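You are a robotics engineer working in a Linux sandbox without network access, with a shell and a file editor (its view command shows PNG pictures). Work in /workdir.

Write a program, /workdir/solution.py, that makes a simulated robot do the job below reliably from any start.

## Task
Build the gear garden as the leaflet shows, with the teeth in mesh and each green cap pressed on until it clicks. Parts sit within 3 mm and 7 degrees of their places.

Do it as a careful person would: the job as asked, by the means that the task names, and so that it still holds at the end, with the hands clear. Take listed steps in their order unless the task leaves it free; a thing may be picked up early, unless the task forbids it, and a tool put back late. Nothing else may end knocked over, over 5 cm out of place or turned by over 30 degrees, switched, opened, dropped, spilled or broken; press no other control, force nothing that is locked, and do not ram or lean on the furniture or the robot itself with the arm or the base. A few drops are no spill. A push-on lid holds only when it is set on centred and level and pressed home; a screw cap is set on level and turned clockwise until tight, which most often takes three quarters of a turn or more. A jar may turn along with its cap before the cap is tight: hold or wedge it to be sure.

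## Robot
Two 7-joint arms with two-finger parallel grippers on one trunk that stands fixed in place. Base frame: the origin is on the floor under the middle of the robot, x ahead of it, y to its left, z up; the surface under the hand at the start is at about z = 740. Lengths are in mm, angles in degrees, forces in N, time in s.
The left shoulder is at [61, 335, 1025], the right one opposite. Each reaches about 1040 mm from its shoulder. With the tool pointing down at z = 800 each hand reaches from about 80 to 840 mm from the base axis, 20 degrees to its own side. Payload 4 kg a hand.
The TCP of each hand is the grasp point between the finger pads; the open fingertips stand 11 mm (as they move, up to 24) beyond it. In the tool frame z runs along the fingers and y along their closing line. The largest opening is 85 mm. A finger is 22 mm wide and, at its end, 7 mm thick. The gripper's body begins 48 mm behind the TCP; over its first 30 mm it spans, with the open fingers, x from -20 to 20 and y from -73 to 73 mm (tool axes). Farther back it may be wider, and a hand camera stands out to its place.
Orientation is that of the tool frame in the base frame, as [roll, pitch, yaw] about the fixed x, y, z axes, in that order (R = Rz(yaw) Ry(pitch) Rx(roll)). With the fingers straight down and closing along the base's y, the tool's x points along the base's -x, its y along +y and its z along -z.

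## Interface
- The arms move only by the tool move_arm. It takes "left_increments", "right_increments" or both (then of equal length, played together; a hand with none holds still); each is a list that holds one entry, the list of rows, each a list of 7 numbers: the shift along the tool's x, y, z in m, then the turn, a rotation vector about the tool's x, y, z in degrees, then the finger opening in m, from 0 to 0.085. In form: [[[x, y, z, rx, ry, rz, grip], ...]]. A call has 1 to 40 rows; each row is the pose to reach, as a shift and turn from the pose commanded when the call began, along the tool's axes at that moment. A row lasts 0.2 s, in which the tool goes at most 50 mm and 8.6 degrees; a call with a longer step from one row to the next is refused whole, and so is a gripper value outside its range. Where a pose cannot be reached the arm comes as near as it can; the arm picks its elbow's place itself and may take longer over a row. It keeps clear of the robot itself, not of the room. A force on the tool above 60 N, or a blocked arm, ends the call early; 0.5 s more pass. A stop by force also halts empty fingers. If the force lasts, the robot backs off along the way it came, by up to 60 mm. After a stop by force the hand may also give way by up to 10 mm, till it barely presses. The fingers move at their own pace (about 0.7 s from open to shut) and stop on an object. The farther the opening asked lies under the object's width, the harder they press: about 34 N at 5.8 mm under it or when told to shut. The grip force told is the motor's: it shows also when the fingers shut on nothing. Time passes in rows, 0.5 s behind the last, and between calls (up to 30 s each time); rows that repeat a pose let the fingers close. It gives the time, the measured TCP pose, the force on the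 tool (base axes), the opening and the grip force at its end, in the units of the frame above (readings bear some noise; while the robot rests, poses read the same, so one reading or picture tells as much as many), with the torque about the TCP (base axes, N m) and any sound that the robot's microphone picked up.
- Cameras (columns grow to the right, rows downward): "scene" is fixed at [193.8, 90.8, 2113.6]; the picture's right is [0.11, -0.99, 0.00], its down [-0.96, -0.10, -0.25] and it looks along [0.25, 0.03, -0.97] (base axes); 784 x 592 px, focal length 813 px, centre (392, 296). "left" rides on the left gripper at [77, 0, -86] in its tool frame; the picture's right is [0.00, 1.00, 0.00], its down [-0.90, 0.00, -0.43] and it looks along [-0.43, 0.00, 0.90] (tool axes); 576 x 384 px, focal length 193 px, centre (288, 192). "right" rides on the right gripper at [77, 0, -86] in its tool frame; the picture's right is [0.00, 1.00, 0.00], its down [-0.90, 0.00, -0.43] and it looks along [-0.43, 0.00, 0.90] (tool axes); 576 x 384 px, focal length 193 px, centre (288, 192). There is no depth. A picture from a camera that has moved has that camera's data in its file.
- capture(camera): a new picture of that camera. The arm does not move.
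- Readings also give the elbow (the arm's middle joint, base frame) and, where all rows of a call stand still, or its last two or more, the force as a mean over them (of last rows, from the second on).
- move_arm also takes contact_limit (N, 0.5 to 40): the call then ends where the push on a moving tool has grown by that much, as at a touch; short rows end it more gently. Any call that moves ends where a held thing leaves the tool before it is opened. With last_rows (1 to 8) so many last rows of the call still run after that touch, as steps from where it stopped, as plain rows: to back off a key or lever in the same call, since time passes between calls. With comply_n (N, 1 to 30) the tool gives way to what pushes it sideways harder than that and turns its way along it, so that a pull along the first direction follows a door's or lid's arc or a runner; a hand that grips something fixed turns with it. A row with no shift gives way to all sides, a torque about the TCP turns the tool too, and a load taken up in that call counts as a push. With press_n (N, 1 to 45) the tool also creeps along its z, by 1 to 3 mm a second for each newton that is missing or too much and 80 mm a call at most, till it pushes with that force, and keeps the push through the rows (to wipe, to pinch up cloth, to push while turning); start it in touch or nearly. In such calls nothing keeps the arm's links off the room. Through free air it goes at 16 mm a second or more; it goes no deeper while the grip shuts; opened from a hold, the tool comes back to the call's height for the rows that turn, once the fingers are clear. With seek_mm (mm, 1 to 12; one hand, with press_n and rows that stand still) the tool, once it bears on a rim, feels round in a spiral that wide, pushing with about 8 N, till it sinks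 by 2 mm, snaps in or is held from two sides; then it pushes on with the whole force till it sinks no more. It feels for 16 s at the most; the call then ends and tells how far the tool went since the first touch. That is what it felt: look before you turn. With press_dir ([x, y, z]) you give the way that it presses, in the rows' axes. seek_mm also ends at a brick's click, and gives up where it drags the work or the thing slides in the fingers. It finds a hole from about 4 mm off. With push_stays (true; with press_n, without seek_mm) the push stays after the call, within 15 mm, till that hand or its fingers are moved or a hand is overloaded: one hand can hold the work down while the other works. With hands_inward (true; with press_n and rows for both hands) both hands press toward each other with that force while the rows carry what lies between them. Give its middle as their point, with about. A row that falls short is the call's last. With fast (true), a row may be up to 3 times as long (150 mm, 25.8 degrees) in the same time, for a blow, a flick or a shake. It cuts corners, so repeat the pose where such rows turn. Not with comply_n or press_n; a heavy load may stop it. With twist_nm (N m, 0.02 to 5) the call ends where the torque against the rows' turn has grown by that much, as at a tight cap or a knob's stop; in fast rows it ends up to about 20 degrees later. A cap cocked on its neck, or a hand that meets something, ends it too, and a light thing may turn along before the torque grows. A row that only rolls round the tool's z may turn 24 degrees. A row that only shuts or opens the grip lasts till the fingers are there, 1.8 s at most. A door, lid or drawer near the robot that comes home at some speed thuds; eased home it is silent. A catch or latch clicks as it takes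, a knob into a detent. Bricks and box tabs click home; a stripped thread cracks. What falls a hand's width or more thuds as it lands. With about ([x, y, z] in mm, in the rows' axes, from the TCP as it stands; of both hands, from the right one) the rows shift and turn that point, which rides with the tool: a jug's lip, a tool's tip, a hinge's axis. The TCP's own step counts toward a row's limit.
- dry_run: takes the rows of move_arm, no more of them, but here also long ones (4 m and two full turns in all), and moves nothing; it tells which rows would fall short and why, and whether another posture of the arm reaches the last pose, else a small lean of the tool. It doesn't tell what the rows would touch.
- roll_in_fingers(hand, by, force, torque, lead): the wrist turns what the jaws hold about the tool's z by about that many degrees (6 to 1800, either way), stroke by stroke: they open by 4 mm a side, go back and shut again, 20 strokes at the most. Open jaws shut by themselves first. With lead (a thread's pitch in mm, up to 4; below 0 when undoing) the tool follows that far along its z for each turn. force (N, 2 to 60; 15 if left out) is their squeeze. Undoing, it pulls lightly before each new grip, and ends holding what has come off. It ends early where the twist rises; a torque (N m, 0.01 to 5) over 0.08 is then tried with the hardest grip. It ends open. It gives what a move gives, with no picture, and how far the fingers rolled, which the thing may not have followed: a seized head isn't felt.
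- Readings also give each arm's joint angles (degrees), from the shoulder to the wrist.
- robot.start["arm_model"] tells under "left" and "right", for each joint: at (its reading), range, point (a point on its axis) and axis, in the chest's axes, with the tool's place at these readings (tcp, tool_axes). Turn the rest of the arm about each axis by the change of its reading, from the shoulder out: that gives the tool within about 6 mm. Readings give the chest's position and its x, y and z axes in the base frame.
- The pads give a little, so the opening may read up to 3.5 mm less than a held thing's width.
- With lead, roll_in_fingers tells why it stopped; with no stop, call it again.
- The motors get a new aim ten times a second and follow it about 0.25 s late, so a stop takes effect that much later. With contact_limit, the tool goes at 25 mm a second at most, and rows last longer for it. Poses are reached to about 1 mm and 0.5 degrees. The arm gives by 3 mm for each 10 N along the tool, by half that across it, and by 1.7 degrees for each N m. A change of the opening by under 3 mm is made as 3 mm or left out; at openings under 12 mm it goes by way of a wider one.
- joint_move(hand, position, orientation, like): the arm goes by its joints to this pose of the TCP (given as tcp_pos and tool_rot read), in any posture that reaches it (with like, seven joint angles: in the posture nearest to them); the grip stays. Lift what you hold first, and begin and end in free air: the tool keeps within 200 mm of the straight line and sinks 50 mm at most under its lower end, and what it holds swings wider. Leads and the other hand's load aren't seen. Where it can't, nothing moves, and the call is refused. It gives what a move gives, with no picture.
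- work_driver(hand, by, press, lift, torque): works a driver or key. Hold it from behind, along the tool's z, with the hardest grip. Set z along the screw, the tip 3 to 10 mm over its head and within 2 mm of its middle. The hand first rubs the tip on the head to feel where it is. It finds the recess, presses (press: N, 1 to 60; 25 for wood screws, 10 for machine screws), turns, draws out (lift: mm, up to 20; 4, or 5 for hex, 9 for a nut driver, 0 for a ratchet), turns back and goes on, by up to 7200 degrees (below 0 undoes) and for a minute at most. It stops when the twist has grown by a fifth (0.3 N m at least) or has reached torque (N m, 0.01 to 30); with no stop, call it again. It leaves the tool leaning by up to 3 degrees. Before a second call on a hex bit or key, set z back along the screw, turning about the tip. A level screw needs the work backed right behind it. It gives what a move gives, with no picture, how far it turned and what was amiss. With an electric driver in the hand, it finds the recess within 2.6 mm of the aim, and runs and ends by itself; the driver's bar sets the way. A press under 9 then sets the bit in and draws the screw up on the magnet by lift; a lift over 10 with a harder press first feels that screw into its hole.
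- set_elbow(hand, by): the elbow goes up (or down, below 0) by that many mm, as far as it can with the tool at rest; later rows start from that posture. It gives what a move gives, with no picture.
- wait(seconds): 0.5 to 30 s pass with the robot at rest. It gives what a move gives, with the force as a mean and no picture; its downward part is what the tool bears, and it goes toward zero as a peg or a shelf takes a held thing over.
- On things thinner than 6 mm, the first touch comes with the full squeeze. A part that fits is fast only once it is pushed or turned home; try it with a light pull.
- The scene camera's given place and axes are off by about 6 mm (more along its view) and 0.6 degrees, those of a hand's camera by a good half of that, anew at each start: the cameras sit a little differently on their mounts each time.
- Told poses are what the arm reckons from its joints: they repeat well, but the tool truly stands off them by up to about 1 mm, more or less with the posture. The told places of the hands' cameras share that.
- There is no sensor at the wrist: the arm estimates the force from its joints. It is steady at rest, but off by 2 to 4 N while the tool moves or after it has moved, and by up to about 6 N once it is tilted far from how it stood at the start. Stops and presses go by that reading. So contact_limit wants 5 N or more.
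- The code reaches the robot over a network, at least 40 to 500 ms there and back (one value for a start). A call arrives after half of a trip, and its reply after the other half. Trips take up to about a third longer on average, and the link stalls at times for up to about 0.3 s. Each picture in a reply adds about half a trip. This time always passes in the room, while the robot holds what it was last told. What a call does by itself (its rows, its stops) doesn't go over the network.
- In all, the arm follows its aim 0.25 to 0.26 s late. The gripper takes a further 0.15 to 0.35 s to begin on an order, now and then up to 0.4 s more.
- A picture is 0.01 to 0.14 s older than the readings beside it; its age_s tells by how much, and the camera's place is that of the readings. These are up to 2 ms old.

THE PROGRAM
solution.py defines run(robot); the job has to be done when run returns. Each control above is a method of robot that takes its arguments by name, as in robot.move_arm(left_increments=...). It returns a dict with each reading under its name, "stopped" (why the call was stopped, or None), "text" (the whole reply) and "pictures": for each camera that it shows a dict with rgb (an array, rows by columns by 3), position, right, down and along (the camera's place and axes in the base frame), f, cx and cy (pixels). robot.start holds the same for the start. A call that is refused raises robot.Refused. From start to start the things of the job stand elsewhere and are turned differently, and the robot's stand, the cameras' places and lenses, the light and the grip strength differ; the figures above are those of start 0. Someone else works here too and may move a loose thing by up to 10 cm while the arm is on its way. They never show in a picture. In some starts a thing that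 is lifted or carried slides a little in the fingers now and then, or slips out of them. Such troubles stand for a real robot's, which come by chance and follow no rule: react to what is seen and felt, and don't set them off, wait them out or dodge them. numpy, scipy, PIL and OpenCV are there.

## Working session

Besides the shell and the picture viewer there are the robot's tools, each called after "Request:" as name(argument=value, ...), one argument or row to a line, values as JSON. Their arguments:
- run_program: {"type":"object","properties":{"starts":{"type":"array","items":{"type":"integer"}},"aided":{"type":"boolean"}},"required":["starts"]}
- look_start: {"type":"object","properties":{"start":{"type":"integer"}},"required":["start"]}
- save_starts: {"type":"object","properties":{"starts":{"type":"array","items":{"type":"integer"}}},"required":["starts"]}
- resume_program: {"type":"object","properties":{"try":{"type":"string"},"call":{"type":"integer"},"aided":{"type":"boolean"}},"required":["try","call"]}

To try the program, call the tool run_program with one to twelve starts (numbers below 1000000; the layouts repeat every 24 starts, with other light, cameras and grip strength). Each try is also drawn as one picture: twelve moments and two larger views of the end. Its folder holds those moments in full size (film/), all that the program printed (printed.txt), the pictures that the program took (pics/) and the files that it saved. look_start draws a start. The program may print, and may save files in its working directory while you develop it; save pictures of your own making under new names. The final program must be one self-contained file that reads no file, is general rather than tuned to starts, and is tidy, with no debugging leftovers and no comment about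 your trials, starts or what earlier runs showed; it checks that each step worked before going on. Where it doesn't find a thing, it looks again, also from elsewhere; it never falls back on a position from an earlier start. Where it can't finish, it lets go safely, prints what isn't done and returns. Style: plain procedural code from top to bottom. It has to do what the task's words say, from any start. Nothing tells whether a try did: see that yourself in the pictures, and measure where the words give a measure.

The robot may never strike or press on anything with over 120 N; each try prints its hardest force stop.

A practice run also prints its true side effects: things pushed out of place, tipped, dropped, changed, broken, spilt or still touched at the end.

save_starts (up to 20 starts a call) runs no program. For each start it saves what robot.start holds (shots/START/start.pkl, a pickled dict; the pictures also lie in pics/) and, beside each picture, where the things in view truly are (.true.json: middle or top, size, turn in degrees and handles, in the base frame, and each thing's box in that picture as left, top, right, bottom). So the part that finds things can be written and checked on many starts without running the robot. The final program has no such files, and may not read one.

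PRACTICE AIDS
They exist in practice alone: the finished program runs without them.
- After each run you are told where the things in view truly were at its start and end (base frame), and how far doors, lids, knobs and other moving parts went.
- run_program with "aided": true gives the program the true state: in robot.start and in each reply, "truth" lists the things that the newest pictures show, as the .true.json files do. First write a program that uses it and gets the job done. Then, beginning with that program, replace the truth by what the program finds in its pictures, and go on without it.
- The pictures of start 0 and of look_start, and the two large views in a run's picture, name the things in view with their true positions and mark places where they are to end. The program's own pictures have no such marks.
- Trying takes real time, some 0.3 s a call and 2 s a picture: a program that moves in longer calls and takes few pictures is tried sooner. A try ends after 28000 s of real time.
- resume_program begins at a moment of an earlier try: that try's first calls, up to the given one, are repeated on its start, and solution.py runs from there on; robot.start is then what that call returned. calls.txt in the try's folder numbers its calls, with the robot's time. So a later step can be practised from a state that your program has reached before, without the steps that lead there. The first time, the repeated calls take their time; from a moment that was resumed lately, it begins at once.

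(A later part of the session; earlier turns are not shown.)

```bash
cd /workdir && cat src/h_plan.py
```

```text
# ---------------------------------------------------------------- choosing how to move a part

def box_points(low, high, pitch):
    ticks = [np.linspace(a, b, int(np.ceil((b - a) / pitch)) + 1) for a, b in zip(low, high)]
    points = np.stack(np.meshgrid(*ticks), -1).reshape(-1, 3)
    return points[np.any((points == low) | (points == high), 1)]


@cache
def hand_points(closed, opened):
    """Points on the fingers as they sweep between two openings and, wider apart, on the rest of the hand."""
    tip, half = tip_depth(closed), opened / 2
    finger = np.concatenate([box_points((-width, closed / 2, tip - back), (width, half + thickness, tip - front), 2.5)
                             for width, thickness, front, back in FINGER_BLOCKS])
    links = [((-20, -min(half + thickness, 73), tip - back), (20, min(half + thickness, 73), tip - front))
             for thickness, front, back in ((28, 37, 46), (38, 46, 72))]
    body = np.concatenate([box_points(low, high, 8.0) for low, high in (*links, *HAND_BOXES)])
    return np.concatenate([finger, finger * [1, -1, 1]]), body


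def widened(heights, by):
    shape = cv2.MORPH_ELLIPSE if by < 10 else cv2.MORPH_RECT
    return cv2.dilate(heights, cv2.getStructuringElement(shape, (2 * by + 1, 2 * by + 1)))


def distance_from(taken):
    return cv2.distanceTransform((~taken).astype(np.uint8), cv2.DIST_L2, 5)


def room_without(parts, at_a_pinch=False):
    """For the fingers and for the rest of the hand: levels to stay above, each with the cost of going under it."""
    heights = height_map(without=parts)
    fingers = [(0, -1, np.inf), (1, 0.8, 5)] if at_a_pinch else [(1, 0.8, np.inf)]
    body = [(5, 1, np.inf), (8, 3, 5)] if at_a_pinch else [(8, 3, np.inf)]
    return [[(widened(heights, by) + over, cost) for by, over, cost in margins]
            for margins in (fingers + [(3, 0.8, 2), (5, 2.5, 0.6)], body + [(10, 8, 1), (14, 14, 0.6)])]


def is_clear(pose):
    """Whether a hand in this pose keeps well off the tall things."""
    points = pose[0] + hand_points(0.0, 85.0)[1] @ pose[1].T
    return "tall" not in state or bool(np.all(points[:, 2] > state["tall"][map_cells(points)]))


def crowding(pose, closed, opened, room):
    total = 0.0
    for points, levels in zip(hand_points(closed, opened), room):
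        points = pose[0] + points @ pose[1].T
        points = points[points[:, 2] < state["table"] + LEAFLET_HEIGHT]
        cells = map_cells(points)
        for heights, cost in levels[::-1]:
            if np.all(points[:, 2] > heights[cells]):
                break
            total += cost
        if total == np.inf:
            break
    return total


def side_grasp(kind, pitch, aside, margin):
    """The tool pose at that angle to a part's axis that has the most of the axis between the pads, and how much that is.

    The fingers' corners stay the margin away from the end that the part stands on."""
    width, _, low, high = HOLD[kind]
    axes, corner = tool_axes(0, pitch), 11 * abs(np.sin(np.radians(pitch))) + margin
    if abs(pitch) < 85 or kind == "axle":
        levels = np.arange(low + corner * (0.8 if kind == "daisy" else 1), high + 12, 0.5)
    else:
        levels = np.arange(HEIGHT[kind] - corner * (abs(pitch) > 95), -5, -0.5)
    tips = levels[:, None] * UP + [aside, 0, 0]
    on_pad = (np.arange(low + 0.25, high, 0.5)[:, None] * UP - tips[:, None]) @ axes
    grip = np.clip(np.minimum(11 - abs(on_pad[..., 0]), -on_pad[..., 2]) / 3, 0, 1).sum(1) / 2
    return (tips[grip > grip.max() - 0.01].mean(0) - tip_depth(width) * axes[:, 2], axes), grip.max()


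def makeshift_grasps(kind):
    """Ways to take a part from an awkward spot: the daisy slantwise, a cap by its ends, an axle by collar, tip or peg."""
    ways, anywhere = [], (0, 3, -3, 6, -6)
    for side in (1, -1):
        for pitch in (15, 22, 30, 38) * (kind == "daisy"):
            axes, width = tool_axes(0, side * pitch), HOLD[kind][0]
            yield 5 + pitch / 8, pitch, (axes @ [11 * side, 0, -tip_depth(width)] + [-9 * side, 0, 1.5], axes), width
        if kind == "cap":
            ways.append((90, turn([90 * side, 0, 0]) @ TOOL_DOWN, HEIGHT[kind] / 2, HEIGHT[kind], anywhere))
        if kind == "axle":
            ways += [(pitch, tool_axes(0, side * pitch), height, width, asides) for pitches, height, width, asides in (
                (range(75, 146, 10), COLLAR_TOP - 2, 2 * COLLAR_RADIUS, anywhere),
                (range(75, 106, 10), 46.5, 6.0, [8.5 * side]), (range(85, 126, 10), 6.0, 7.8, [-8.5 * side])) for pitch in pitches]
    for pitch, axes, height, width, asides in ways:
        for depth, aside in product((7, 4.5, 2.5), asides):
            pose = UP * height + axes @ [aside, 0, depth - tip_depth(width)], axes
            yield 4 + abs(aside) / 6 + 10 / depth, pitch, pose, width


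def tooth_grasp(kind, pitch, side, margin):
    """The tool pose that pinches the two teeth beside a gear's x axis; a positive pitch leans the hand over the gear."""
    width, _, low, high = HOLD[kind]
    lean = turn([0, -pitch, 0])
    tip = 11 * lean[:, 0] + UP * (low + margin + 22 * max(-lean[2, 0], 0))
    tip[0] += PINCH_AT[kind] + (high - low - margin) * max(np.tan(np.radians(pitch)), 0)
    return tip + tip_depth(width) * lean[:, 2], lean @ tool_axes(side)


@cache
def grasps(kind):
    """Ways to hold a part, the cheapest first: cost, angle to its axis, tool pose in its frame, width between the pads."""
    if kind in PINCH_AT:
        return sorted(((1 + max(pitch / 10, -pitch / 4) + margin + 3 * (side == 0), abs(pitch),
                        tooth_grasp(kind, pitch, side, margin), HOLD[kind][0])
                       for pitch, side, margin in product(range(-20, 26, 5), (0, 180), (0, 2))), key=lambda grasp: grasp[0])
    limit, found = dict(axle=100, cap=180, daisy=10)[kind], []
    for pitch, aside in product(range(-limit, limit + 1, 5), np.arange(-7.5, 7.6, 1.5) if kind in PROFILE else [0.0]):
        if kind == "axle":
            margins = (0, 6, 12) if abs(pitch) > 85 else (0,)
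        else:
            margins = (0, 2, 4) if kind == "daisy" else (2.5, 0.5) if 30 < abs(pitch) < 85 else (3, 1)
        for rank, margin in enumerate(margins):
            pose, grip = side_grasp(kind, pitch, aside, margin)
            if grip > (5.5 if kind == "axle" else 3.2):
                cost = abs(pitch) / (40 if kind in PROFILE else 15) + 12 / grip + abs(aside) / 12 + 1.2 * rank
                found.append((cost, abs(pitch), pose, HOLD[kind][0]))
    return sorted(found + list(makeshift_grasps(kind)), key=lambda grasp: grasp[0])


def spins(angles):
    return Rotation.from_euler("z", np.reshape(angles, (-1, 1)), degrees=True).as_matrix()


@cache
def grasp_spins(kind):
    """The turns about its axis from which a part may be taken: with two teeth to a side, away from the knob, or any."""
    if kind in PROFILE:
        return spins(np.arange(0, 360, 10))
    gaps = (np.arange(TEETH[kind]) + 0.5) * 360 / TEETH[kind]
    return spins(gaps[abs(gaps - 180) < 110] if kind == "red" else gaps)


def squared_up(kind, pose):
    """A turned part's pose with its y axis level; the spin about its own axis means nothing."""
    if kind not in PROFILE:
        return pose
    return pose[0], turn(UP * heading(pose[1][:, 2])) @ turn([0, tilt_of(pose), 0])


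def pose_costs(hand, poses, lift):
    """How awkward it is for the arm to come down to each of these poses from that much higher."""
    effort = np.maximum(strain(hand, poses), strain(hand, raised(poses, lift)))
    lean = np.degrees(np.arccos(np.clip(-poses[1][:, 2, 2], -1, 1)))
    roll = np.degrees(np.arcsin(np.clip(abs(poses[1][:, 2, 1]), 0, 1)))
    change = np.sqrt(np.maximum(3 - np.sum(poses[1] * state[hand]["aim"][1], (1, 2)), 0))
    costs = 2.5 * effort ** 2 + lean / 50 + roll / 5 + abs(posture(hand, poses)[2]) / 400 + change / 6
    for position, axes in state[hand]["shunned"]:
        costs += 4 * ((np.linalg.norm(poses[0] - position, axis=1) < 30) & (np.sum(poses[1] * axes, (1, 2)) > 2.8))
    return np.where((effort < 1) & (lean < 72) & (roll < 17), costs, np.inf)


def best_pose(hand, kind, targets, turns, grasp, width, room, limit=np.inf):
    """The cheapest tool pose that holds a part at one of the targets, turned about its axis in one of the ways.

    Gives its cost, the pose, the opening that clears the part and the target's number; or None."""
    axes = np.concatenate([target[1] @ turns for target in targets])
    poses = compose((np.repeat([target[0] for target in targets], len(turns), 0), axes), grasp)
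    bottom = min(min(target[0][2], centre_of(kind, target)[2] - 10) for target in targets)
    costs = pose_costs(hand, poses, state["table"] + TRAVEL_HEIGHT - bottom)
    best = None
    for i in np.argsort(costs):
        pose = poses[0][i], poses[1][i]
        for play, most_roll, extra in ((5.0, 0.3, 0.0), (3.2, 0.15, 1.0), (1.8, 0.05, 3.0)):
            if costs[i] + extra < limit and abs(pose[1][2, 1]) < most_roll:
                cost = costs[i] + extra + crowding(pose, width, width + 2 * play, room)
                if cost < limit and is_clear(pose):
                    best, limit = dict(cost=cost, pose=pose, opening=width + 2 * play, target=i // len(turns)), cost
    return best


def best_place(hand, kind, goal, grasp, width, room, limit=np.inf):
    """A goal has poses, which are given in the board's frame, and the turns that a part may have in them."""
    targets = [compose(state[hand]["board"], pose) for pose in goal["poses"]]
    return best_pose(hand, kind, targets, goal["turns"], grasp, width, room, limit)


def failures_at(place, hands=HANDS):
    """How often work has gone wrong with a part at this place."""
    return sum(hand in hands and np.linalg.norm(place - where) < 15 for hand, where in state["failures"])


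def best_plan(kind, pose, goal, room, picks, limit=np.inf):
    """The best hand and grasp for taking a part from its pose to the goal, or None. `picks` remembers the grasps tried."""
    pose, best = squared_up(kind, pose), None
    tilt, tilt_after = tilt_of(pose), tilt_of(goal["poses"][0])
    for hand in HANDS:
        extra = 0.4 * (hand != state["busy"]) + min(1.5 * failures_at(centre_of(kind, pose), [hand]), 4)
        for number, (cost, pitch, grasp, width) in enumerate(grasps(kind)):
            cost += extra
            if cost >= limit:
                break
            if abs(pitch - tilt) > MOST_LEAN[kind] or abs(pitch - tilt_after) > MOST_LEAN[kind]:
                continue
            if (hand, number) not in picks:
                picks[hand, number] = best_pose(hand, kind, [pose], grasp_spins(kind), grasp, width, room)
            pick = picks[hand, number]
            if pick and cost + pick["cost"] < limit:
                held = compose(invert(pose), pick["pose"])
                place = best_place(hand, kind, goal, held, width, room, limit - cost - pick["cost"])
                if place:
                    limit = cost + pick["cost"] + place["cost"]
                    best = dict(cost=limit, hand=hand, goal=goal, width=width, grasp=held, pick=pick, place=place)
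    return best


def seated(kind):
    return [part for part in state["parts"] if part["kind"] == kind and part["hole"] is not None]


def loose(kind):
    return [part for part in state["parts"] if part["kind"] == kind and part["hole"] is None]


def meshing_yaw(kind):
    """The turn on the board at which a gear's teeth fall between those of its neighbour; None for the first gear."""
    hole = GEAR_ON_HOLE.index(kind)
    for other in (part for name in GEAR_ON_HOLE for part in seated(name) if abs(part["hole"] - hole) == 1):
        line = heading(HOLES[hole] - HOLES[other["hole"]])
        phase = wrap(heading(state["board"][1].T @ other["pose"][1][:, 0]) - line, 360 / TEETH[other["kind"]])
        return line + 180 + (180 - phase * TEETH[other["kind"]]) / TEETH[kind]
    return None


def seat_pose(kind, hole, yaw=0.0):
    return np.array([*HOLES[hole], SEAT_LEVEL[kind]]), turn(UP * yaw)


def seat_goal(kind):
    """The places on the board that are still open to this kind of part."""
    holes = range(len(HOLES)) if kind in PROFILE else [GEAR_ON_HOLE.index("blue" if kind == "daisy" else kind)]
    holes = [hole for hole in holes if all(part["hole"] != hole for part in seated(kind))]
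    yaw = meshing_yaw(kind) if kind in GEAR_ON_HOLE else None
    return dict(holes=holes, poses=[seat_pose(kind, hole, yaw or 0.0) for hole in holes],
                turns=spins(np.arange(0, 360, 10 if yaw is None else 360 / TEETH[kind])))


def free_spots(part):
    """Level places on the mat or the table with the most room round them."""
    heights = height_map(without=[part])
    table, middle = state["table"], state["board"][0]
    ground = height_map(with_parts=False)
    free = distance_from((heights > ground + 1) | (ground > table + MAT_HEIGHT + 1))
    radius = radius_of(part["kind"]) + 22
    even = widened(ground, int(radius)) + widened(-ground, int(radius)) < 1
    points = grid_points(middle[:2] - [215, 400], middle[:2] + [150, 400], 0, 5.0).reshape(-1, 3)
    points[:, 2] = ground[map_cells(points)]
    points = points[even[map_cells(points)] & (free[map_cells(points)] > radius)]
    merit = np.minimum(free[map_cells(points)], 95) - np.linalg.norm(points - part["pose"][0], axis=1) / 15
    spots = []
    for point in points[np.argsort(-merit)]:
        if len(spots) < 5 and all(np.linalg.norm(point - spot) > 70 for spot in spots):
            spots.append(point)
    return spots


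def spot_goal(kind, spots, tilt, yaws=(0,)):
    """Ways to set a part down on the free spots, on its foot or on its side."""
    poses = []
    for spot in spots:
        for yaw in yaws:
            axes = turn(UP * yaw) @ turn([0, tilt, 0])
            rest = -np.min((surface(kind) - UP * HEIGHT[kind] / 2) @ axes[2])
            poses.append(compose(invert(state["board"]), pose_about(kind, spot + UP * rest, axes)))
    return dict(holes=None, poses=poses, turns=spins(np.arange(0, 360, 180 if tilt == SELF_RIGHTING_TILT else 10)))


def plan_by_stages(part, room, picks):
    """A plan that sets the part down on a free spot, so that it can be taken better from there."""
    kind, spots = part["kind"], free_spots(part)
    if not spots:
        return None
    toppled_cap = kind == "cap" and tilt_of(part["pose"]) > 30
    standing = spot_goal(kind, spots, SELF_RIGHTING_TILT, range(0, 360, 20)) if toppled_cap else spot_goal(kind, spots, 0)
    plan = best_plan(kind, part["pose"], standing, room, picks)
    if kind not in PROFILE or plan and (tilt_of(part["pose"]) < 30 or toppled_cap and plan["cost"] < 13):
        return plan
    onward, plans = seat_goal(kind) if kind == "axle" else standing, []
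    for spot in spots:
        for yaw in range(0, 360, 30):
            lying = spot_goal(kind, [spot], LYING_TILT[kind], [yaw])
            first = best_plan(kind, part["pose"], lying, room, picks)
            then = first and best_plan(kind, compose(state["board"], lying["poses"][0]), onward, room, {}, 12)
            if then:
                plans.append((first["cost"] + then["cost"], first))
        if plans:
            return min(plans, key=lambda entry: entry[0])[1]
    return plan


def loose_neighbours(part, within):
    """The other loose parts near a part, the nearest first."""
    others = [other for other in state["parts"] if other is not part and other["hole"] is None]
    others = [other for other in others if np.linalg.norm(middle_of(other) - middle_of(part)) < within]
    return sorted(others, key=lambda other: np.linalg.norm(middle_of(other) - middle_of(part)))


def in_the_way_of(part):
    """The other loose parts that leave less than a finger's room round a part."""
    return [other for other in loose_neighbours(part, 100)
            if np.linalg.norm(points_on(part, 37)[:, None, :2] - points_on(other, 37)[:, :2], axis=-1).min() < 27]


def covers_seat(part, kind):
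    """Whether a loose part lies where one of that kind is to go."""
    seats = hole_places(state["board"])[seat_goal(kind)["holes"], :2]
    return bool(np.any(np.linalg.norm(points_on(part, 37)[:, None, :2] - seats, axis=-1) < radius_of(kind) + 3))


def plan_for(part, clearing):
    """How to bring a part to its seat or, failing a good way to do that, a stage nearer to it; or just out of the way."""
    kind, room, picks, direct = part["kind"], room_without([part]), {}, None
    if not clearing and (kind != "cap" or tilt_of(part["pose"]) < 30):
        direct = best_plan(kind, part["pose"], seat_goal(kind), room, picks)
    plan = direct if direct and direct["cost"] < 13 else plan_by_stages(part, room, picks) or direct
    return plan and dict(plan, part=part, clearing=clearing)
```

```bash
cd /workdir && cat src/j_work.py
```

```text
# ---------------------------------------------------------------- handling the parts

def shun(hand, pose):
    state[hand]["shunned"].append(pose)


def next_plan(kind):
    """A plan for one of the loose parts of this kind, or for one in their way; toppled ones go first, while there is room."""
    parts = sorted(loose(kind), key=lambda part: (failures_at(middle_of(part)) // 2, not covers_seat(part, kind),
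                                                  tilt_of(part["pose"]) < 30, middle_of(part)[1]))
    strays = [part for part in state["parts"] if part["kind"] != kind and part["hole"] is None and covers_seat(part, kind)]
    options = [(part, True) for part in strays] + [(part, False) for part in parts]
    options += [(other, True) for part in parts for other in in_the_way_of(part)]
    return next(filter(None, (plan_for(*option) for option in options)), None)


def fingertip_pose(place, room):
    """A hand and a pose that put its shut fingertips on a place, from straight above if possible; or two times None."""
    for lean, hand in product((0, 20, -20), HANDS):
        axes = tool_axes(0, lean)
        found = best_pose(hand, "cap", [(place, np.eye(3))], grasp_spins("cap"), (-tip_depth(0) * axes[:, 2], axes), 0.0, room)
        if found:
            return hand, found["pose"]
    return None, None


def draw_aside(part):
    """Draws a lying part towards free room with the shut fingertips on top of it; tells whether a hand could do that."""
    if not is_known(part) or part["kind"] not in PROFILE or tilt_of(part["pose"]) < 30:
        return False
    points = points_on(part, 7)
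    free = np.minimum(distance_from(height_map(without=[part]) > points[:, 2].min() + 4), 25)
    way = max(circle(1, 0, 0.4), key=lambda way: sum(free[map_cells(points + by * way)].mean() for by in (8, 16, 24)))
    hand, pose = fingertip_pose(points[points[:, 2].argmax()] - 4 * way, room_without([part]))
    if not hand:
        return False
    travel(hand, pose, grip=0.0)
    lower(hand, raised(pose, -6), 1.5)
    position, axes = raised(state[hand]["aim"], -1.2)
    send(hand, path_through(hand, [(position, axes), (position + 36 * way, axes)], 4.0, 4.0), False, contact_limit=15.0)
    rise(hand)
    look_again(part)
    return True


def can_carry_out(plan):
    """Tries the whole plan in thought, and shuns the pose that the arm could not reach."""
    hand, poses, start = plan["hand"], [], state[plan["hand"]]["aim"]
    for stage in (plan["pick"], plan["place"]):
        above = raised(aloft(hand, stage["pose"]), 15)
        ways = (poses + way + [stage["pose"]] * 2 for way in ways_between(hand, start, above))
        poses, start = next((way for way in ways if can_follow(hand, way)), None), above
        if poses is None:
            shun(hand, stage["pose"])
            return False
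    return True


def checked_plan(kind):
    """Plans, looks at the part closely with the hand that is to take it, and plans again till both agree.

    Gives None if the look shows that a part of this kind is on its seat already."""
    count, plan = len(seated(kind)), next_plan(kind)
    for looks in range(6):
        if not plan:
            break
        part, hand, axes = plan["part"], plan["hand"], plan["pick"]["pose"][1]
        state["at_work"] = hand, middle_of(part)
        review(part, look(hand, middle_of(part), axes))
        searched = any(map(missing, BUILDING_ORDER)) and bool(state["lost_at"])
        if searched:
            take_stock()
        if len(seated(kind)) > count:
            return None
        for _ in range(4):
            plan = is_known(part) and plan_for(part, plan["clearing"]) or next_plan(kind)
            if searched or not plan or plan["part"] is not part or plan["hand"] != hand:
                break
            if not looks and np.linalg.norm(turn_vector(plan["pick"]["pose"][1] @ axes.T)) > 50:
                break
            if can_carry_out(plan):
                return plan
    for part in loose(kind):
        look_again(part)
    take_stock()
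    for hand in HANDS:
        state[hand]["shunned"] = []
    if not next_plan(kind):
        any(map(draw_aside, sorted(loose(kind), key=lambda part: -points_on(part)[:, 2].max())))
    raise Trouble("no way was found to fetch the %s" % NAMES[kind])


def is_holding(hand):
    return squeeze_of(hand) > 2 and abs(gap_of(hand) - state[hand]["load"]["width"]) < 3.5


def pick_up(plan):
    part, hand, pose = plan["part"], plan["hand"], plan["pick"]["pose"]
    kind = part["kind"]
    near = pose[0] + 22 * (part["pose"][1][:, 2] if kind in TEETH else UP), pose[1]
    travel(hand, near, grip=plan["pick"]["opening"])
    if lower(hand, near, 5.0) < 3:
        heights = height_map(without=[part])
        seen, support = fit_pose(kind, part["pose"], [take_view(hand)], heights, (2.5, 1.5), (3, 3, 0.2, 1, 1, 3))
        if support < 0.6 * ENOUGH[kind] or np.linalg.norm(seen[0] - part["pose"][0]) > 2.5:
            raise Trouble("the %s is not where it was" % NAMES[kind])
    if lower(hand, pose) > 1.8:
        shun(hand, pose)
        raise Trouble("the %s hand touched something on its way to the %s" % (hand, NAMES[kind]))
    set_grip(hand, HOLD[kind][1])
    grasp = compose(invert(squared_up(kind, part["pose"])), measured(hand))
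    off_middle = (middle_of(part) - measured(hand)[0]) @ pose[1][:, 1]
    state[hand]["load"] = dict(part=part, grasp=(grasp[0] + off_middle * grasp[1][:, 1], grasp[1]), width=plan["width"],
                               taken=dict(plan["pick"], pose=measured(hand)))
    if not is_holding(hand):
        state[hand]["load"] = None
        set_grip(hand, plan["pick"]["opening"])
        shun(hand, pose)
        raise Trouble("the %s hand did not get hold of the %s" % (hand, NAMES[kind]))
    if kind == "daisy":
        square = np.array([[1, 1], [1, -1], [-1, -1], [-1, 1]])
        state["blocks"] += [(middle_of(part)[:2] + half * square, part["pose"][0][2] + top) for half, top in ((12, -1), (4, 15))]
    rise(hand)


def check_load(hand, view, least=0.0):
    """Sees how the part lies in the fingers; tells whether its foot has shifted by more than the least that counts."""
    load, axes = state[hand]["load"], view["tool"][1]
    kind = load["part"]["kind"]
    if not is_holding(hand):
        raise Trouble("the %s hand has lost its load" % hand)
    expected = compose(view["tool"], invert(load["grasp"]))
    middle = centre_of(kind, expected)
    aside = np.cross(axes[:, 1], unit(middle - view["at"]))
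    pinch = view["tool"][0] + (tip_depth(load["width"]) - 5) * axes[:, 2]
    leeway, fits = (1.5, 1.5 if kind in PINCH_AT else 0.3, 1.5, 0.5, 3, 4), []
    for across, pivot in product(range(-10, 11, 2), (0, -8, 8, -16, 16)):
        slid = compose((pinch + across * aside, turn(pivot * axes[:, 1])), (expected[0] - pinch, expected[1]))
        pose, support = fit_pose(kind, slid, [view], None, (2.0, 1.5, 1.25), leeway, axes)
        fits.append((pose, support - 0.03 * bool(across) - bool(pivot) * (0.25 if kind == "cap" else 0.15)))
    pose, support = max(fits, key=lambda fit: fit[1])
    shifted = support > 0.8 * ENOUGH[kind] and np.linalg.norm(pose[0] - expected[0]) > least
    if shifted:
        load["grasp"] = compose(invert(pose), view["tool"])
    return shifted


def seat_offset(hand, kind, hole, view):
    """How far the seat lies off its reckoned place, as the arm sees it in its present posture."""
    board = state[hand]["board"]
    if kind == "axle":
        place = hole_places(board)[hole]
        pixel = find_hole(view, place, -board[1][:, 0], 4)
        return None if pixel is None else on_plane(view, pixel, place[2]) - place
    below = "axle" if kind in GEAR_ON_HOLE else GEAR_ON_HOLE[hole]
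    part = next(part for part in seated(below) if part["hole"] == hole)
    pose = compose(board, seat_pose(below, hole))[0], turn(UP * heading(part["pose"][1][:, 0]))
    heights = height_map(without=[part, state[hand]["load"]["part"]])
    seen, support = fit_pose(below, pose, [view], heights, leeway=(2, 2, 0.01, 0.01, 0.01, 4))
    return seen[0] - pose[0] if support > ENOUGH[below] else None


def let_go(hand, opening):
    load = state[hand]["load"]
    if state["reply"]["stopped"]:
        send(hand, [raised(state[hand]["aim"], 1.0)] * 2, False)
    load["part"]["pose"] = compose(measured(hand), invert(load["grasp"]))
    state[hand]["load"] = None
    set_grip(hand, opening)
    rise(hand)


def place_for_load(hand, goal, room):
    load = state[hand]["load"]
    place = best_place(hand, load["part"]["kind"], goal, load["grasp"], load["width"], room)
    if not place:
        raise Trouble("there is no way to set the %s down" % NAMES[load["part"]["kind"]])
    return place


def line_up(hand, goal, room):
    """Looks at the load and at its seat, takes it over the seat and gives the place to which the hand has to come down."""
    kind, place = state[hand]["load"]["part"]["kind"], place_for_load(hand, goal, room)
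    hole, seat = goal["holes"][place["target"]], goal["poses"][place["target"]]
    target = compose(state[hand]["board"], seat)[0]
    options = viewpoints(hand, target + UP * LEAST_MISS[kind], place["pose"][1])
    view = view_from(hand, min(options, default=[place["pose"]],
                               key=lambda option: angle_between(option[1], UP) + np.linalg.norm(option[0][0] - target) / 8)[0])
    check_load(hand, view)
    offset = seat_offset(hand, kind, hole, view) if options else None
    for _ in range(4):
        place = place_for_load(hand, dict(goal, poses=[seat]), room)
        pose = place["pose"] if offset is None else (place["pose"][0] + offset, place["pose"][1])
        if not check_load(hand, view_from(hand, pose), 1.0):
            break
    return dict(place, pose=pose, seen=offset is not None)


def work_in(hand, pose):
    """Lowers the load onto its seat, with light touches here and there if it misses; tells whether it went on."""
    load = state[hand]["load"]
    kind, foot = load["part"]["kind"], compose(pose, invert(load["grasp"]))[0]
    side, shifts, turns = camera_side(pose[1]), list(SHIFTS), list(TOOTH_TURNS)
    short, shift, spin = lower(hand, pose), np.zeros(3), np.eye(3)
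    while short > max(3.3, LEAST_MISS[kind] - 5) and is_holding(hand):
        on_teeth = kind in GEAR_ON_HOLE and short < 17
        if not (turns if on_teeth else shifts):
            return False
        if on_teeth:
            spin = turn(UP * turns.pop(0) * 360 / TEETH[kind])
        else:
            shift = turn(UP * side) @ [*shifts.pop(0), 0]
        goal, clear = (foot + shift + spin @ (pose[0] - foot), spin @ pose[1]), max(short, LEAST_MISS[kind]) + 3
        short = lower(hand, goal, 2.0, [raised(state[hand]["aim"], clear - short), raised(goal, clear)])
    return is_holding(hand)


def put_on_seat(hand, goal, room):
    """Sets the load on one of the goal's seats and lets go; a second go is only made if the seat is still to be seen."""
    for again in (False, True):
        place = line_up(hand, goal, room)
        if (place["seen"] or not again) and work_in(hand, raised(place["pose"], 0.3)):
            return let_go(hand, place["opening"])
    raise Trouble("the %s would not go on its seat" % NAMES[state[hand]["load"]["part"]["kind"]])


def put_aside(hand, goal, room):
    """Sets the load down on one of the goal's free spots; a part that leans but a little then rights itself."""
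    part, place = state[hand]["load"]["part"], place_for_load(hand, goal, room)
    travel(hand, place["pose"])
    if lower(hand, raised(place["pose"], -0.7)) > 12:
        raise Trouble("the spot for the %s is not free" % NAMES[part["kind"]])
    let_go(hand, place["opening"])
    if tilt_of(part["pose"]) < 30:
        part["pose"] = part["pose"][0], turn(swing(part["pose"][1][:, 2], UP)) @ part["pose"][1]


def has_clicked():
    return state["heard"].rfind("snap") > state["heard"].rfind("pop")


def bring(kind):
    """Moves one part of this kind to its seat, or a stage nearer to it, and looks at the outcome."""
    plan = checked_plan(kind)
    if not plan:
        return
    part, hand, count = plan["part"], plan["hand"], len(seated(kind))
    if failures_at(middle_of(part)) % 4 == 3 and draw_aside(part):
        raise Trouble("the %s lay awkwardly and has been drawn aside" % NAMES[part["kind"]])
    pick_up(plan)
    room = room_without([part], at_a_pinch=True)
    if not plan["goal"]["holes"]:
        return put_aside(hand, plan["goal"], room)
    state["heard"] = ""
    put_on_seat(hand, plan["goal"], room)
    part["clicked"] = has_clicked()
    views = look(hand, middle_of(part), state[hand]["aim"][1])
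    review(part, views)
    if len(seated(kind)) == count:
        look_again(part)
    if len(seated(kind)) == count:
        inspect_board()
        raise Trouble("the %s is not on its seat" % NAMES[kind])
    for gear in (gear for name in GEAR_ON_HOLE for gear in seated(name) if kind in GEAR_ON_HOLE and name != kind):
        still_seated(gear, views)


def recover():
    """Frees the busy hand: a load goes back to where it was taken from, a lost one is looked for."""
    hand = state["busy"]
    load = state[hand]["load"]
    if load and is_holding(hand):
        travel(hand, load["taken"]["pose"])
        lower(hand, load["taken"]["pose"])
        shun(hand, load["taken"]["pose"])
        let_go(hand, load["taken"]["opening"])
    elif load:
        load["part"]["pose"] = compose(measured(hand), invert(load["grasp"]))
        forget(load["part"])
        state[hand]["load"] = None
    park(hand)
    if state["lost_at"]:
        take_stock()
    if load:
        inspect_board()


def press_cap(cap):
    """Presses a cap down with the shut fingertips, harder and harder till it clicks."""
    top, room = UP * (HEIGHT["cap"] + tip_depth(0)), room_without([cap] + seated("axle"))
    goal = dict(poses=[seat_pose("cap", cap["hole"])], turns=spins(np.arange(0, 360, 10)))
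    options = [(hand, best_place(hand, "cap", goal, (top, TOOL_DOWN), 0.0, room)) for hand in HANDS]
    hand, place = next((option for option in options if option[1]), (None, None))
    if not place:
        raise Trouble("a cap cannot be reached from above")
    travel(hand, place["pose"], grip=0.0)
    state["heard"] = ""
    lower(hand, raised(place["pose"], -2), 1.5)
    for force in PRESSING_FORCES:
        over_middle = np.r_[place["pose"][0][:2], state[hand]["aim"][0][2]], state[hand]["aim"][1]
        send(hand, [over_middle] * 5, False, press_n=force)
        if has_clicked():
            break
    cap["clicked"] = has_clicked()
    send(hand, path_through(hand, [raised(state[hand]["aim"], 8 + ARM_GIVE * force)], 15.0, 8.0), True)
    rise(hand)
    if not cap["clicked"]:
        raise Trouble("a cap has not clicked")


# ---------------------------------------------------------------- the job

def attempt(work, *arguments):
    """Does a step; if it goes wrong, gets the hands free and the scene known again."""
    state["at_work"] = None
    try:
        return work(*arguments)
    except SETBACKS as trouble:
        print("Setback:", trouble)
        state["failures"] += filter(None, [state["at_work"]])
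    for _ in range(3):
        try:
            return recover()
        except SETBACKS as trouble:
            print("Setback:", trouble)
    raise Trouble("the hands could not be freed")


def next_kind():
    """The first kind of part, in the leaflet's order, that is not all in place."""
    return next((kind for kind in BUILDING_ORDER if len(seated(kind)) < BUILDING_ORDER.count(kind)), None)


def build():
    """Places the parts and presses the caps home, then looks it all over and makes good what is amiss."""
    tries = Counter()
    for _ in range(3):
        while kind := next_kind():
            tries[kind, len(seated(kind))] += 1
            if tries[kind, len(seated(kind))] > MOST_TRIES:
                break
            if tries[kind, len(seated(kind))] == MOST_TRIES // 2:
                attempt(search_for_another, kind)
            attempt(bring, kind)
        for cap in 2 * sorted(seated("cap"), key=lambda cap: -cap["hole"]):
            if not cap["clicked"]:
                attempt(press_cap, cap)
        if next_kind():
            return
        attempt(inspect_board)
        attempt(take_stock)
        if not next_kind() and all(cap["clicked"] for cap in seated("cap")):
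            return


def report():
    undone = ["%s (%d not in place)" % (NAMES[kind], BUILDING_ORDER.count(kind) - len(seated(kind)))
              for kind in dict.fromkeys(BUILDING_ORDER) if len(seated(kind)) < BUILDING_ORDER.count(kind)]
    undone += ["cap on hole %d (no click heard)" % (cap["hole"] + 1) for cap in seated("cap") if not cap["clicked"]]
    print("Not done: " + ", ".join(undone) if undone else "The gear garden is built.")


def clear_hands():
    """Sets down whatever is still held, right where the hand is, and takes the hand away."""
    hand = state["busy"]
    if state[hand]["load"] and is_holding(hand):
        lower(hand, raised(state[hand]["aim"], state["table"] - load_points(hand, state[hand]["aim"])[:, 2].min()))
        let_go(hand, state[hand]["load"]["width"] + 10)
    state[hand]["load"] = None
    park(hand)


def run(robot):
    begin(robot)
    try:
        get_bearings()
        build()
    except SETBACKS as trouble:
        print("Giving up:", trouble)
    try:
        clear_hands()
    except SETBACKS as trouble:
        print("The hand could not be parked:", trouble)
    report()
```

```bash
cd /workdir && cat src/i_look.py
```

```text
# ---------------------------------------------------------------- getting about

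def load_points(hand, pose):
    """Points on the hand's load if the hand were in that pose."""
    load = state[hand]["load"]
    position, axes = compose(pose, invert(load["grasp"]))
    return position + surface(load["part"]["kind"])[::11] @ axes.T


def aloft(hand, pose):
    """The pose, lifted if need be so that the hand and its load pass over all the parts."""
    lowest = pose[0][2] + min(np.min(points @ pose[1][2]) for points in hand_points(0.0, 85.0))
    if state[hand]["load"]:
        lowest = min(lowest, load_points(hand, pose)[:, 2].min())
    return raised(pose, max(0.0, state["table"] + TRAVEL_HEIGHT - lowest))


def eased(hand, pose, most_twist):
    """An upright pose near the given one that is easy for the arm."""
    shoulder = state[hand]["shoulder"]
    outward = heading(pose[0] - shoulder)
    position = shoulder + level(outward) * np.clip(np.linalg.norm((pose[0] - shoulder)[:2]), 430, 560)
    side = outward - np.clip(posture(hand, pose)[2], -most_twist, most_twist)
    return aloft(hand, (position + UP * (pose[0][2] - shoulder[2]), tool_axes(side)))


def ways_between(hand, start, goal):
    """Ways from one pose to another over the parts and clear of the leaflet, the most direct first."""
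    start, goal = aloft(hand, start), aloft(hand, goal)
    most = max(1.0, strain(hand, start) + 0.1, strain(hand, goal) + 0.1)
    for stops in ([], [eased(hand, goal, 120)], [eased(hand, start, 120), eased(hand, goal, 120)],
                  [eased(hand, start, 0), eased(hand, goal, 0)]):
        way = [start]
        for stop in stops + [goal]:
            leg = path_between(hand, way[-1], posture(hand, way[-1])[2], stop, 40.0, 7.5)[0]
            way += [aloft(hand, pose) for pose in leg]
        if all(strain(hand, pose) < most and is_clear(pose) for pose in way[1:]):
            yield way


def rise(hand):
    pose = aloft(hand, state[hand]["aim"])
    if pose[0][2] > state[hand]["aim"][0][2] + 1:
        move(hand, raised(state[hand]["aim"], min(15.0, pose[0][2] - state[hand]["aim"][0][2])), pose, step=20.0)


def way_to(hand, goal):
    """Parks the other hand, lifts this one and gives a way to the goal that the arm can follow; or None."""
    if state["busy"] != hand:
        park(state["busy"])
        state["busy"] = hand
    rise(hand)
    return next((way[1:] for way in ways_between(hand, state[hand]["aim"], goal) if can_follow(hand, way)), None)


def travel(hand, goal, grip=None):
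    """Takes the hand to the pose or, if that is low, to travelling height above it."""
    way = way_to(hand, goal)
    if not way:
        raise Trouble("the %s hand has no way to its goal" % hand)
    move(hand, *way, grip=grip)


def park(hand):
    """Takes an empty hand out of the way and straightens out its arm."""
    way = way_to(hand, rest_pose(hand))
    move(hand, *way or [raised(eased(hand, state[hand]["aim"], 175), 120)], grip=85.0)
    reset_posture(hand)


# ---------------------------------------------------------------- looking

def view_from(hand, pose):
    travel(hand, pose, grip=None if state[hand]["load"] else 85.0)
    state[hand]["last_view"] = take_view(hand)
    return state[hand]["last_view"]


def survey_pose(hand, place, height=215.0):
    """A pose that has the camera over a place, leaning outwards as far as the reach calls for; or None."""
    outward = heading(place - state[hand]["shoulder"])
    far = place[0] > state["board"][0][0] + 100
    for back in range(0, 160, 20):
        for lean in range(25 if far else 10, 45, 5):
            pose = aloft(hand, camera_pose([*(place - back * level(outward))[:2], state["table"]], outward, lean, height))
            if strain(hand, pose) < 0.8 and is_clear(pose):
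                return pose
    return None


def survey(places):
    """Pictures from over these places, each by the hand on that side."""
    views = []
    for hand in sorted(HANDS, key=lambda hand: hand != state["busy"]):
        for place in places:
            pose = hand_near(place) == hand and survey_pose(hand, place)
            if pose and way_to(hand, pose):
                views.append(view_from(hand, pose))
    return views


def table_places(shift=0.0):
    """Places all over the work area, in an order that makes a short tour."""
    rows = (410, 290, 170, 50, -70, -190, -300, -410)
    return [state["board"][0] + [x - shift, y + shift * np.sign(y), 0]
            for i, y in enumerate(rows) for x in (-175, -20, 135)[::1 if i % 2 else -1]]


def viewpoints(hand, target, axes):
    """Poses with these tool axes from which the camera sees a place, each with the way from the place to the camera."""
    ahead, load = level(camera_side(axes)), state[hand]["load"]
    ring, options = target + circle(12 if load else 30, 0, 12), []
    for x, y in grid_points((-100, -60), (61, 61), 0, 20.0).reshape(-1, 3)[:, :2]:
        pose = aloft(hand, (target + x * ahead + y * np.cross(UP, ahead), axes))
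        view = place_camera(dict(state[hand]["last_view"], tool=pose, gap=gap_of(hand) if load else 85.0), state[hand]["mount"])
        if in_sight(view, ring).all() and strain(hand, pose) < 0.97 and is_clear(pose):
            if not load or np.linalg.norm(project(view, load_points(hand, pose))[:, None] - project(view, ring), axis=-1).min() > 6:
                options.append((pose, view["at"] - target))
    return options


def look_poses(hand, target, axes):
    """Two poses with these tool axes that show a place well and from different sides; or None."""
    options = viewpoints(hand, target, axes)
    pairs = [(min(angle_between(a[1], b[1]), 36) - (np.linalg.norm(a[1]) + np.linalg.norm(b[1])) / 5, a[0], b[0])
             for i, a in enumerate(options) for b in options[:i] if angle_between(a[1], b[1]) > 17]
    if not pairs:
        return None
    return sorted(max(pairs, key=lambda pair: pair[0])[1:], key=lambda pose: np.linalg.norm(pose[0] - state[hand]["aim"][0]))


def looking_axes(hand, target):
    return [tool_axes(heading(target - state[hand]["shoulder"]), lean) for lean in (0, 15, 30, 45)]


def look(hand, target, axes):
    """Two close pictures of a place, if possible with the tool turned as it will be for the work there."""
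    for turned in [axes] + looking_axes(hand, target):
        poses = look_poses(hand, target, turned)
        if poses and all(way_to(hand, pose) for pose in poses):
            return [view_from(hand, pose) for pose in poses]
    raise Trouble("the %s hand cannot get a look" % hand)


# ---------------------------------------------------------------- keeping track of the parts

def is_known(part):
    return any(part is other for other in state["parts"])


def forget(part):
    state["lost_at"].append(middle_of(part))
    state["parts"] = [other for other in state["parts"] if other is not part]


def missing(kind, spare=0):
    return max(0, BUILDING_ORDER.count(kind) + spare - sum(part["kind"] == kind for part in state["parts"]))


def is_in_a_gear(place):
    return any(np.linalg.norm(place - middle_of(part)) < MODULE * TEETH[kind] / 2 + 3 for kind in TEETH for part in loose(kind))


def add_parts(kind, places, views, count):
    """Adds up to that many parts that are seen near these places, the clearest first; gives where one showed but faintly."""
    ground, heights = height_map(with_parts=False), height_map()
    taken, faint = [middle_of(part) for part in state["parts"] if part["kind"] == kind], []
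    count += len(taken)
    for support, pose in sorted((part_near(kind, place, views, ground, heights, taken) for place in places),
                                key=lambda fit: -fit[0]):
        if support < 0.7 * ENOUGH[kind] or len(taken) == count:
            break
        centre = centre_of(kind, pose)
        if not is_in_a_gear(centre) and all(np.linalg.norm(centre - other) > 12 for other in taken + faint):
            (taken if support > ENOUGH[kind] else faint).append(centre)
            if support > ENOUGH[kind]:
                state["parts"].append(dict(kind=kind, pose=pose, hole=None, support=support, clicked=False))
    return [(kind, place) for place in faint[:3]]


def find_parts(views, doubted=None):
    """Adds the missing parts that these pictures show to the known ones, and gives the faint hints of further ones.

    Of a doubted kind it looks for one more than is missing."""
    eyes, hints = np.array([view["at"][:2] for view in views]), []
    low, high = eyes.min(0) - 140, eyes.max(0) + 140
    for kind in (*GEAR_ON_HOLE, "daisy", "cap", "axle"):
        spare = int(kind == doubted)
        if missing(kind, spare):
            ground = height_map(with_parts=False)
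            places = [place for place in seeds(views, kind, low, high)
                      if ground[map_cells(place)] < state["table"] + 50 and not is_in_a_gear(place)]
            hints += add_parts(kind, places[:6 + 5 * missing(kind, spare)], views, missing(kind, spare))
        if missing(kind, spare):
            huddled = [middle_of(part) + 22 * level(angle) for part in loose(kind) for angle in (45, 135, 225, 315)]
            hints += add_parts(kind, [place for place in huddled if np.all((low < place[:2]) & (place[:2] < high))], views,
                               missing(kind, spare))
    return hints


def refit(part, views):
    """Brings a part's pose up to date; tells whether the pictures bear it out."""
    kind = part["kind"]
    heights = height_map(without=[part] + seated("axle") * (kind != "axle"))
    pose, support = refine(kind, part["pose"], views, heights)
    support = credit(kind, pose, support, views, heights)
    if kind == "axle" and part["hole"] is None and support < 0.5:
        taken = [middle_of(other) for other in state["parts"] if other is not part]
        afresh = part_near(kind, middle_of(part), views, height_map(with_parts=False), heights, taken)
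        support, pose = max((support, pose), afresh, key=lambda fit: fit[0])
    if support < 0.85 * ENOUGH[kind]:
        return False
    part.update(pose=pose, support=support)
    return True


def is_on_seat(part, hole):
    off = middle_of(part) - centre_of(part["kind"], compose(state["board"], seat_pose(part["kind"], hole)))
    lowest = -2.7 if part["kind"] in GEAR_ON_HOLE else -6
    return np.linalg.norm(off[:2]) < 3.0 and lowest < off[2] < 2.8 and tilt_of(part["pose"]) < 7


def note_seated():
    """Counts the loose parts that are seen on an open seat as seated, and drops those that must be mistakes."""
    for part in [part for part in state["parts"] if part["hole"] is None]:
        part["hole"] = next((hole for hole in seat_goal(part["kind"])["holes"] if is_on_seat(part, hole)), None)
        if part["hole"] is not None and part["kind"] in PROFILE:
            part["pose"] = compose(state["board"], seat_pose(part["kind"], part["hole"]))
    state["parts"] = [part for part in state["parts"] if part["hole"] is not None or seat_goal(part["kind"])["holes"]]


def review(part, views):
    """Checks a part and the loose ones round it against new pictures, and finds those that have moved a little."""
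    for other in [part] + loose_neighbours(part, 100):
        ring = middle_of(other) + circle(15, 0, 16)
        if (other is part or all(in_sight(view, ring).all() for view in views)) and not refit(other, views):
            forget(other)
    find_parts(views, part["kind"] if part["kind"] in PROFILE and failures_at(middle_of(part)) else None)
    note_seated()


def hand_near(place):
    return "left" if place[1] > state["board"][0][1] - 130 else "right"


def close_views(place):
    """Close pictures of a place by whichever hand can get them; none if neither can."""
    for hand in sorted(HANDS, key=lambda hand: hand != hand_near(place)):
        if any(look_poses(hand, place, axes) for axes in looking_axes(hand, place)):
            return look(hand, place, tool_axes(0))
    return []


def look_again(part):
    views = close_views(middle_of(part)) if is_known(part) else []
    if views:
        review(part, views)


def search(views, doubted=None):
    """Finds the missing parts in pictures from high up, and looks from close by at whatever showed poorly."""
    count = len(state["parts"])
    hints = find_parts(views, doubted)
    for part in [part for part in state["parts"][count:] if part["support"] < ENOUGH[part["kind"]] + 0.1]:
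        look_again(part)
    for kind, place in hints:
        if missing(kind, kind == doubted):
            add_parts(kind, [place], close_views(place), 1)


def search_for_another(kind):
    """Looks all over the table for one more of a kind, in case one of those known is a mistake."""
    search(survey(table_places(25)), kind)


def still_seated(part, views):
    pose = part["pose"]
    if refit(part, views) and is_on_seat(part, part["hole"]):
        return True
    part["pose"] = pose
    return False


def inspect_board():
    """Looks at each stack from the top down, till a part is seen on its seat; those that are not count as lost."""
    for hole, place in enumerate(hole_places(state["board"])):
        stack = [part for part in state["parts"] if part["hole"] == hole]
        for part in sorted(stack, key=lambda part: -SEAT_LEVEL[part["kind"]]):
            if any(still_seated(part, look("left", place + 25 * UP, tool_axes(side))) for side in (0, 70, -70)):
                break
            forget(part)


def take_stock():
    """Looks for whatever is missing: round the places where it was lost, then all over the table."""
    near = [[place + [x, y, 0] for x, y in ((0, 0), (70, -70), (-70, -70), (-70, 70), (70, 70))] for place in state["lost_at"][-3:]]
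    for places in near + [table_places(shift) for shift in (0, 50)]:
        views = survey(places) if any(map(missing, BUILDING_ORDER)) else []
        if views:
            search(views)
    state["lost_at"] = []
    note_seated()


def locate_board():
    for y in (120, 330, -60, 480):
        board = find_board(view_from("left", camera_pose([620, y, state["table"]], 0, 15, 400)), state["board"][0][2])
        if board:
            return board
    raise Trouble("the board was not found")


def calibration_views(hand, board):
    """Pictures of the board's holes from many sides."""
    target = hole_places(board)[slice(1, 5) if hand == "left" else slice(4, 6)].mean(0)
    outward, views = heading(target - state[hand]["shoulder"]), []
    for side, lean, height in CALIBRATION_POSES:
        poses = [camera_pose(target - back * level(outward), outward + side, lean, height, height * np.tan(np.radians(18 - lean)))
                 for back in range(0, 200, 10)]
        poses = [pose for pose in poses if posture(hand, aloft(hand, pose))[0] < 700]
        views += [view_from(hand, pose) for pose in poses[:1]]
    return views


def get_bearings():
    """Finds the board, sets both hand cameras right by its holes, and finds everything else."""
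    state.update(table=TABLE_HEIGHT, board=(np.array([0, 0, TABLE_HEIGHT + MAT_HEIGHT + BOARD_HEIGHT]), np.eye(3)))
    for hand in HANDS:
        reset_posture(hand)
    board, views = locate_board(), []
    views.append(state["left"]["last_view"])
    for hand in HANDS:
        for _ in range(2):
            if calibrate(hand, calibration_views(hand, board), board):
                break
        else:
            raise Trouble("the %s camera could not be set right by the board" % hand)
        board = state["left"]["board"]
        state.update(board=board, table=board[0][2] - MAT_HEIGHT - BOARD_HEIGHT)
        views += survey([place for place in table_places() if hand_near(place) == hand])
    place_camera(views[0], state["left"]["mount"])
    find_blocks(views)
    ground = height_map(with_parts=False)
    state["tall"] = widened(ground * (ground > state["table"] + TRAVEL_HEIGHT), 20)
    search(views[1:])
    take_stock()
```

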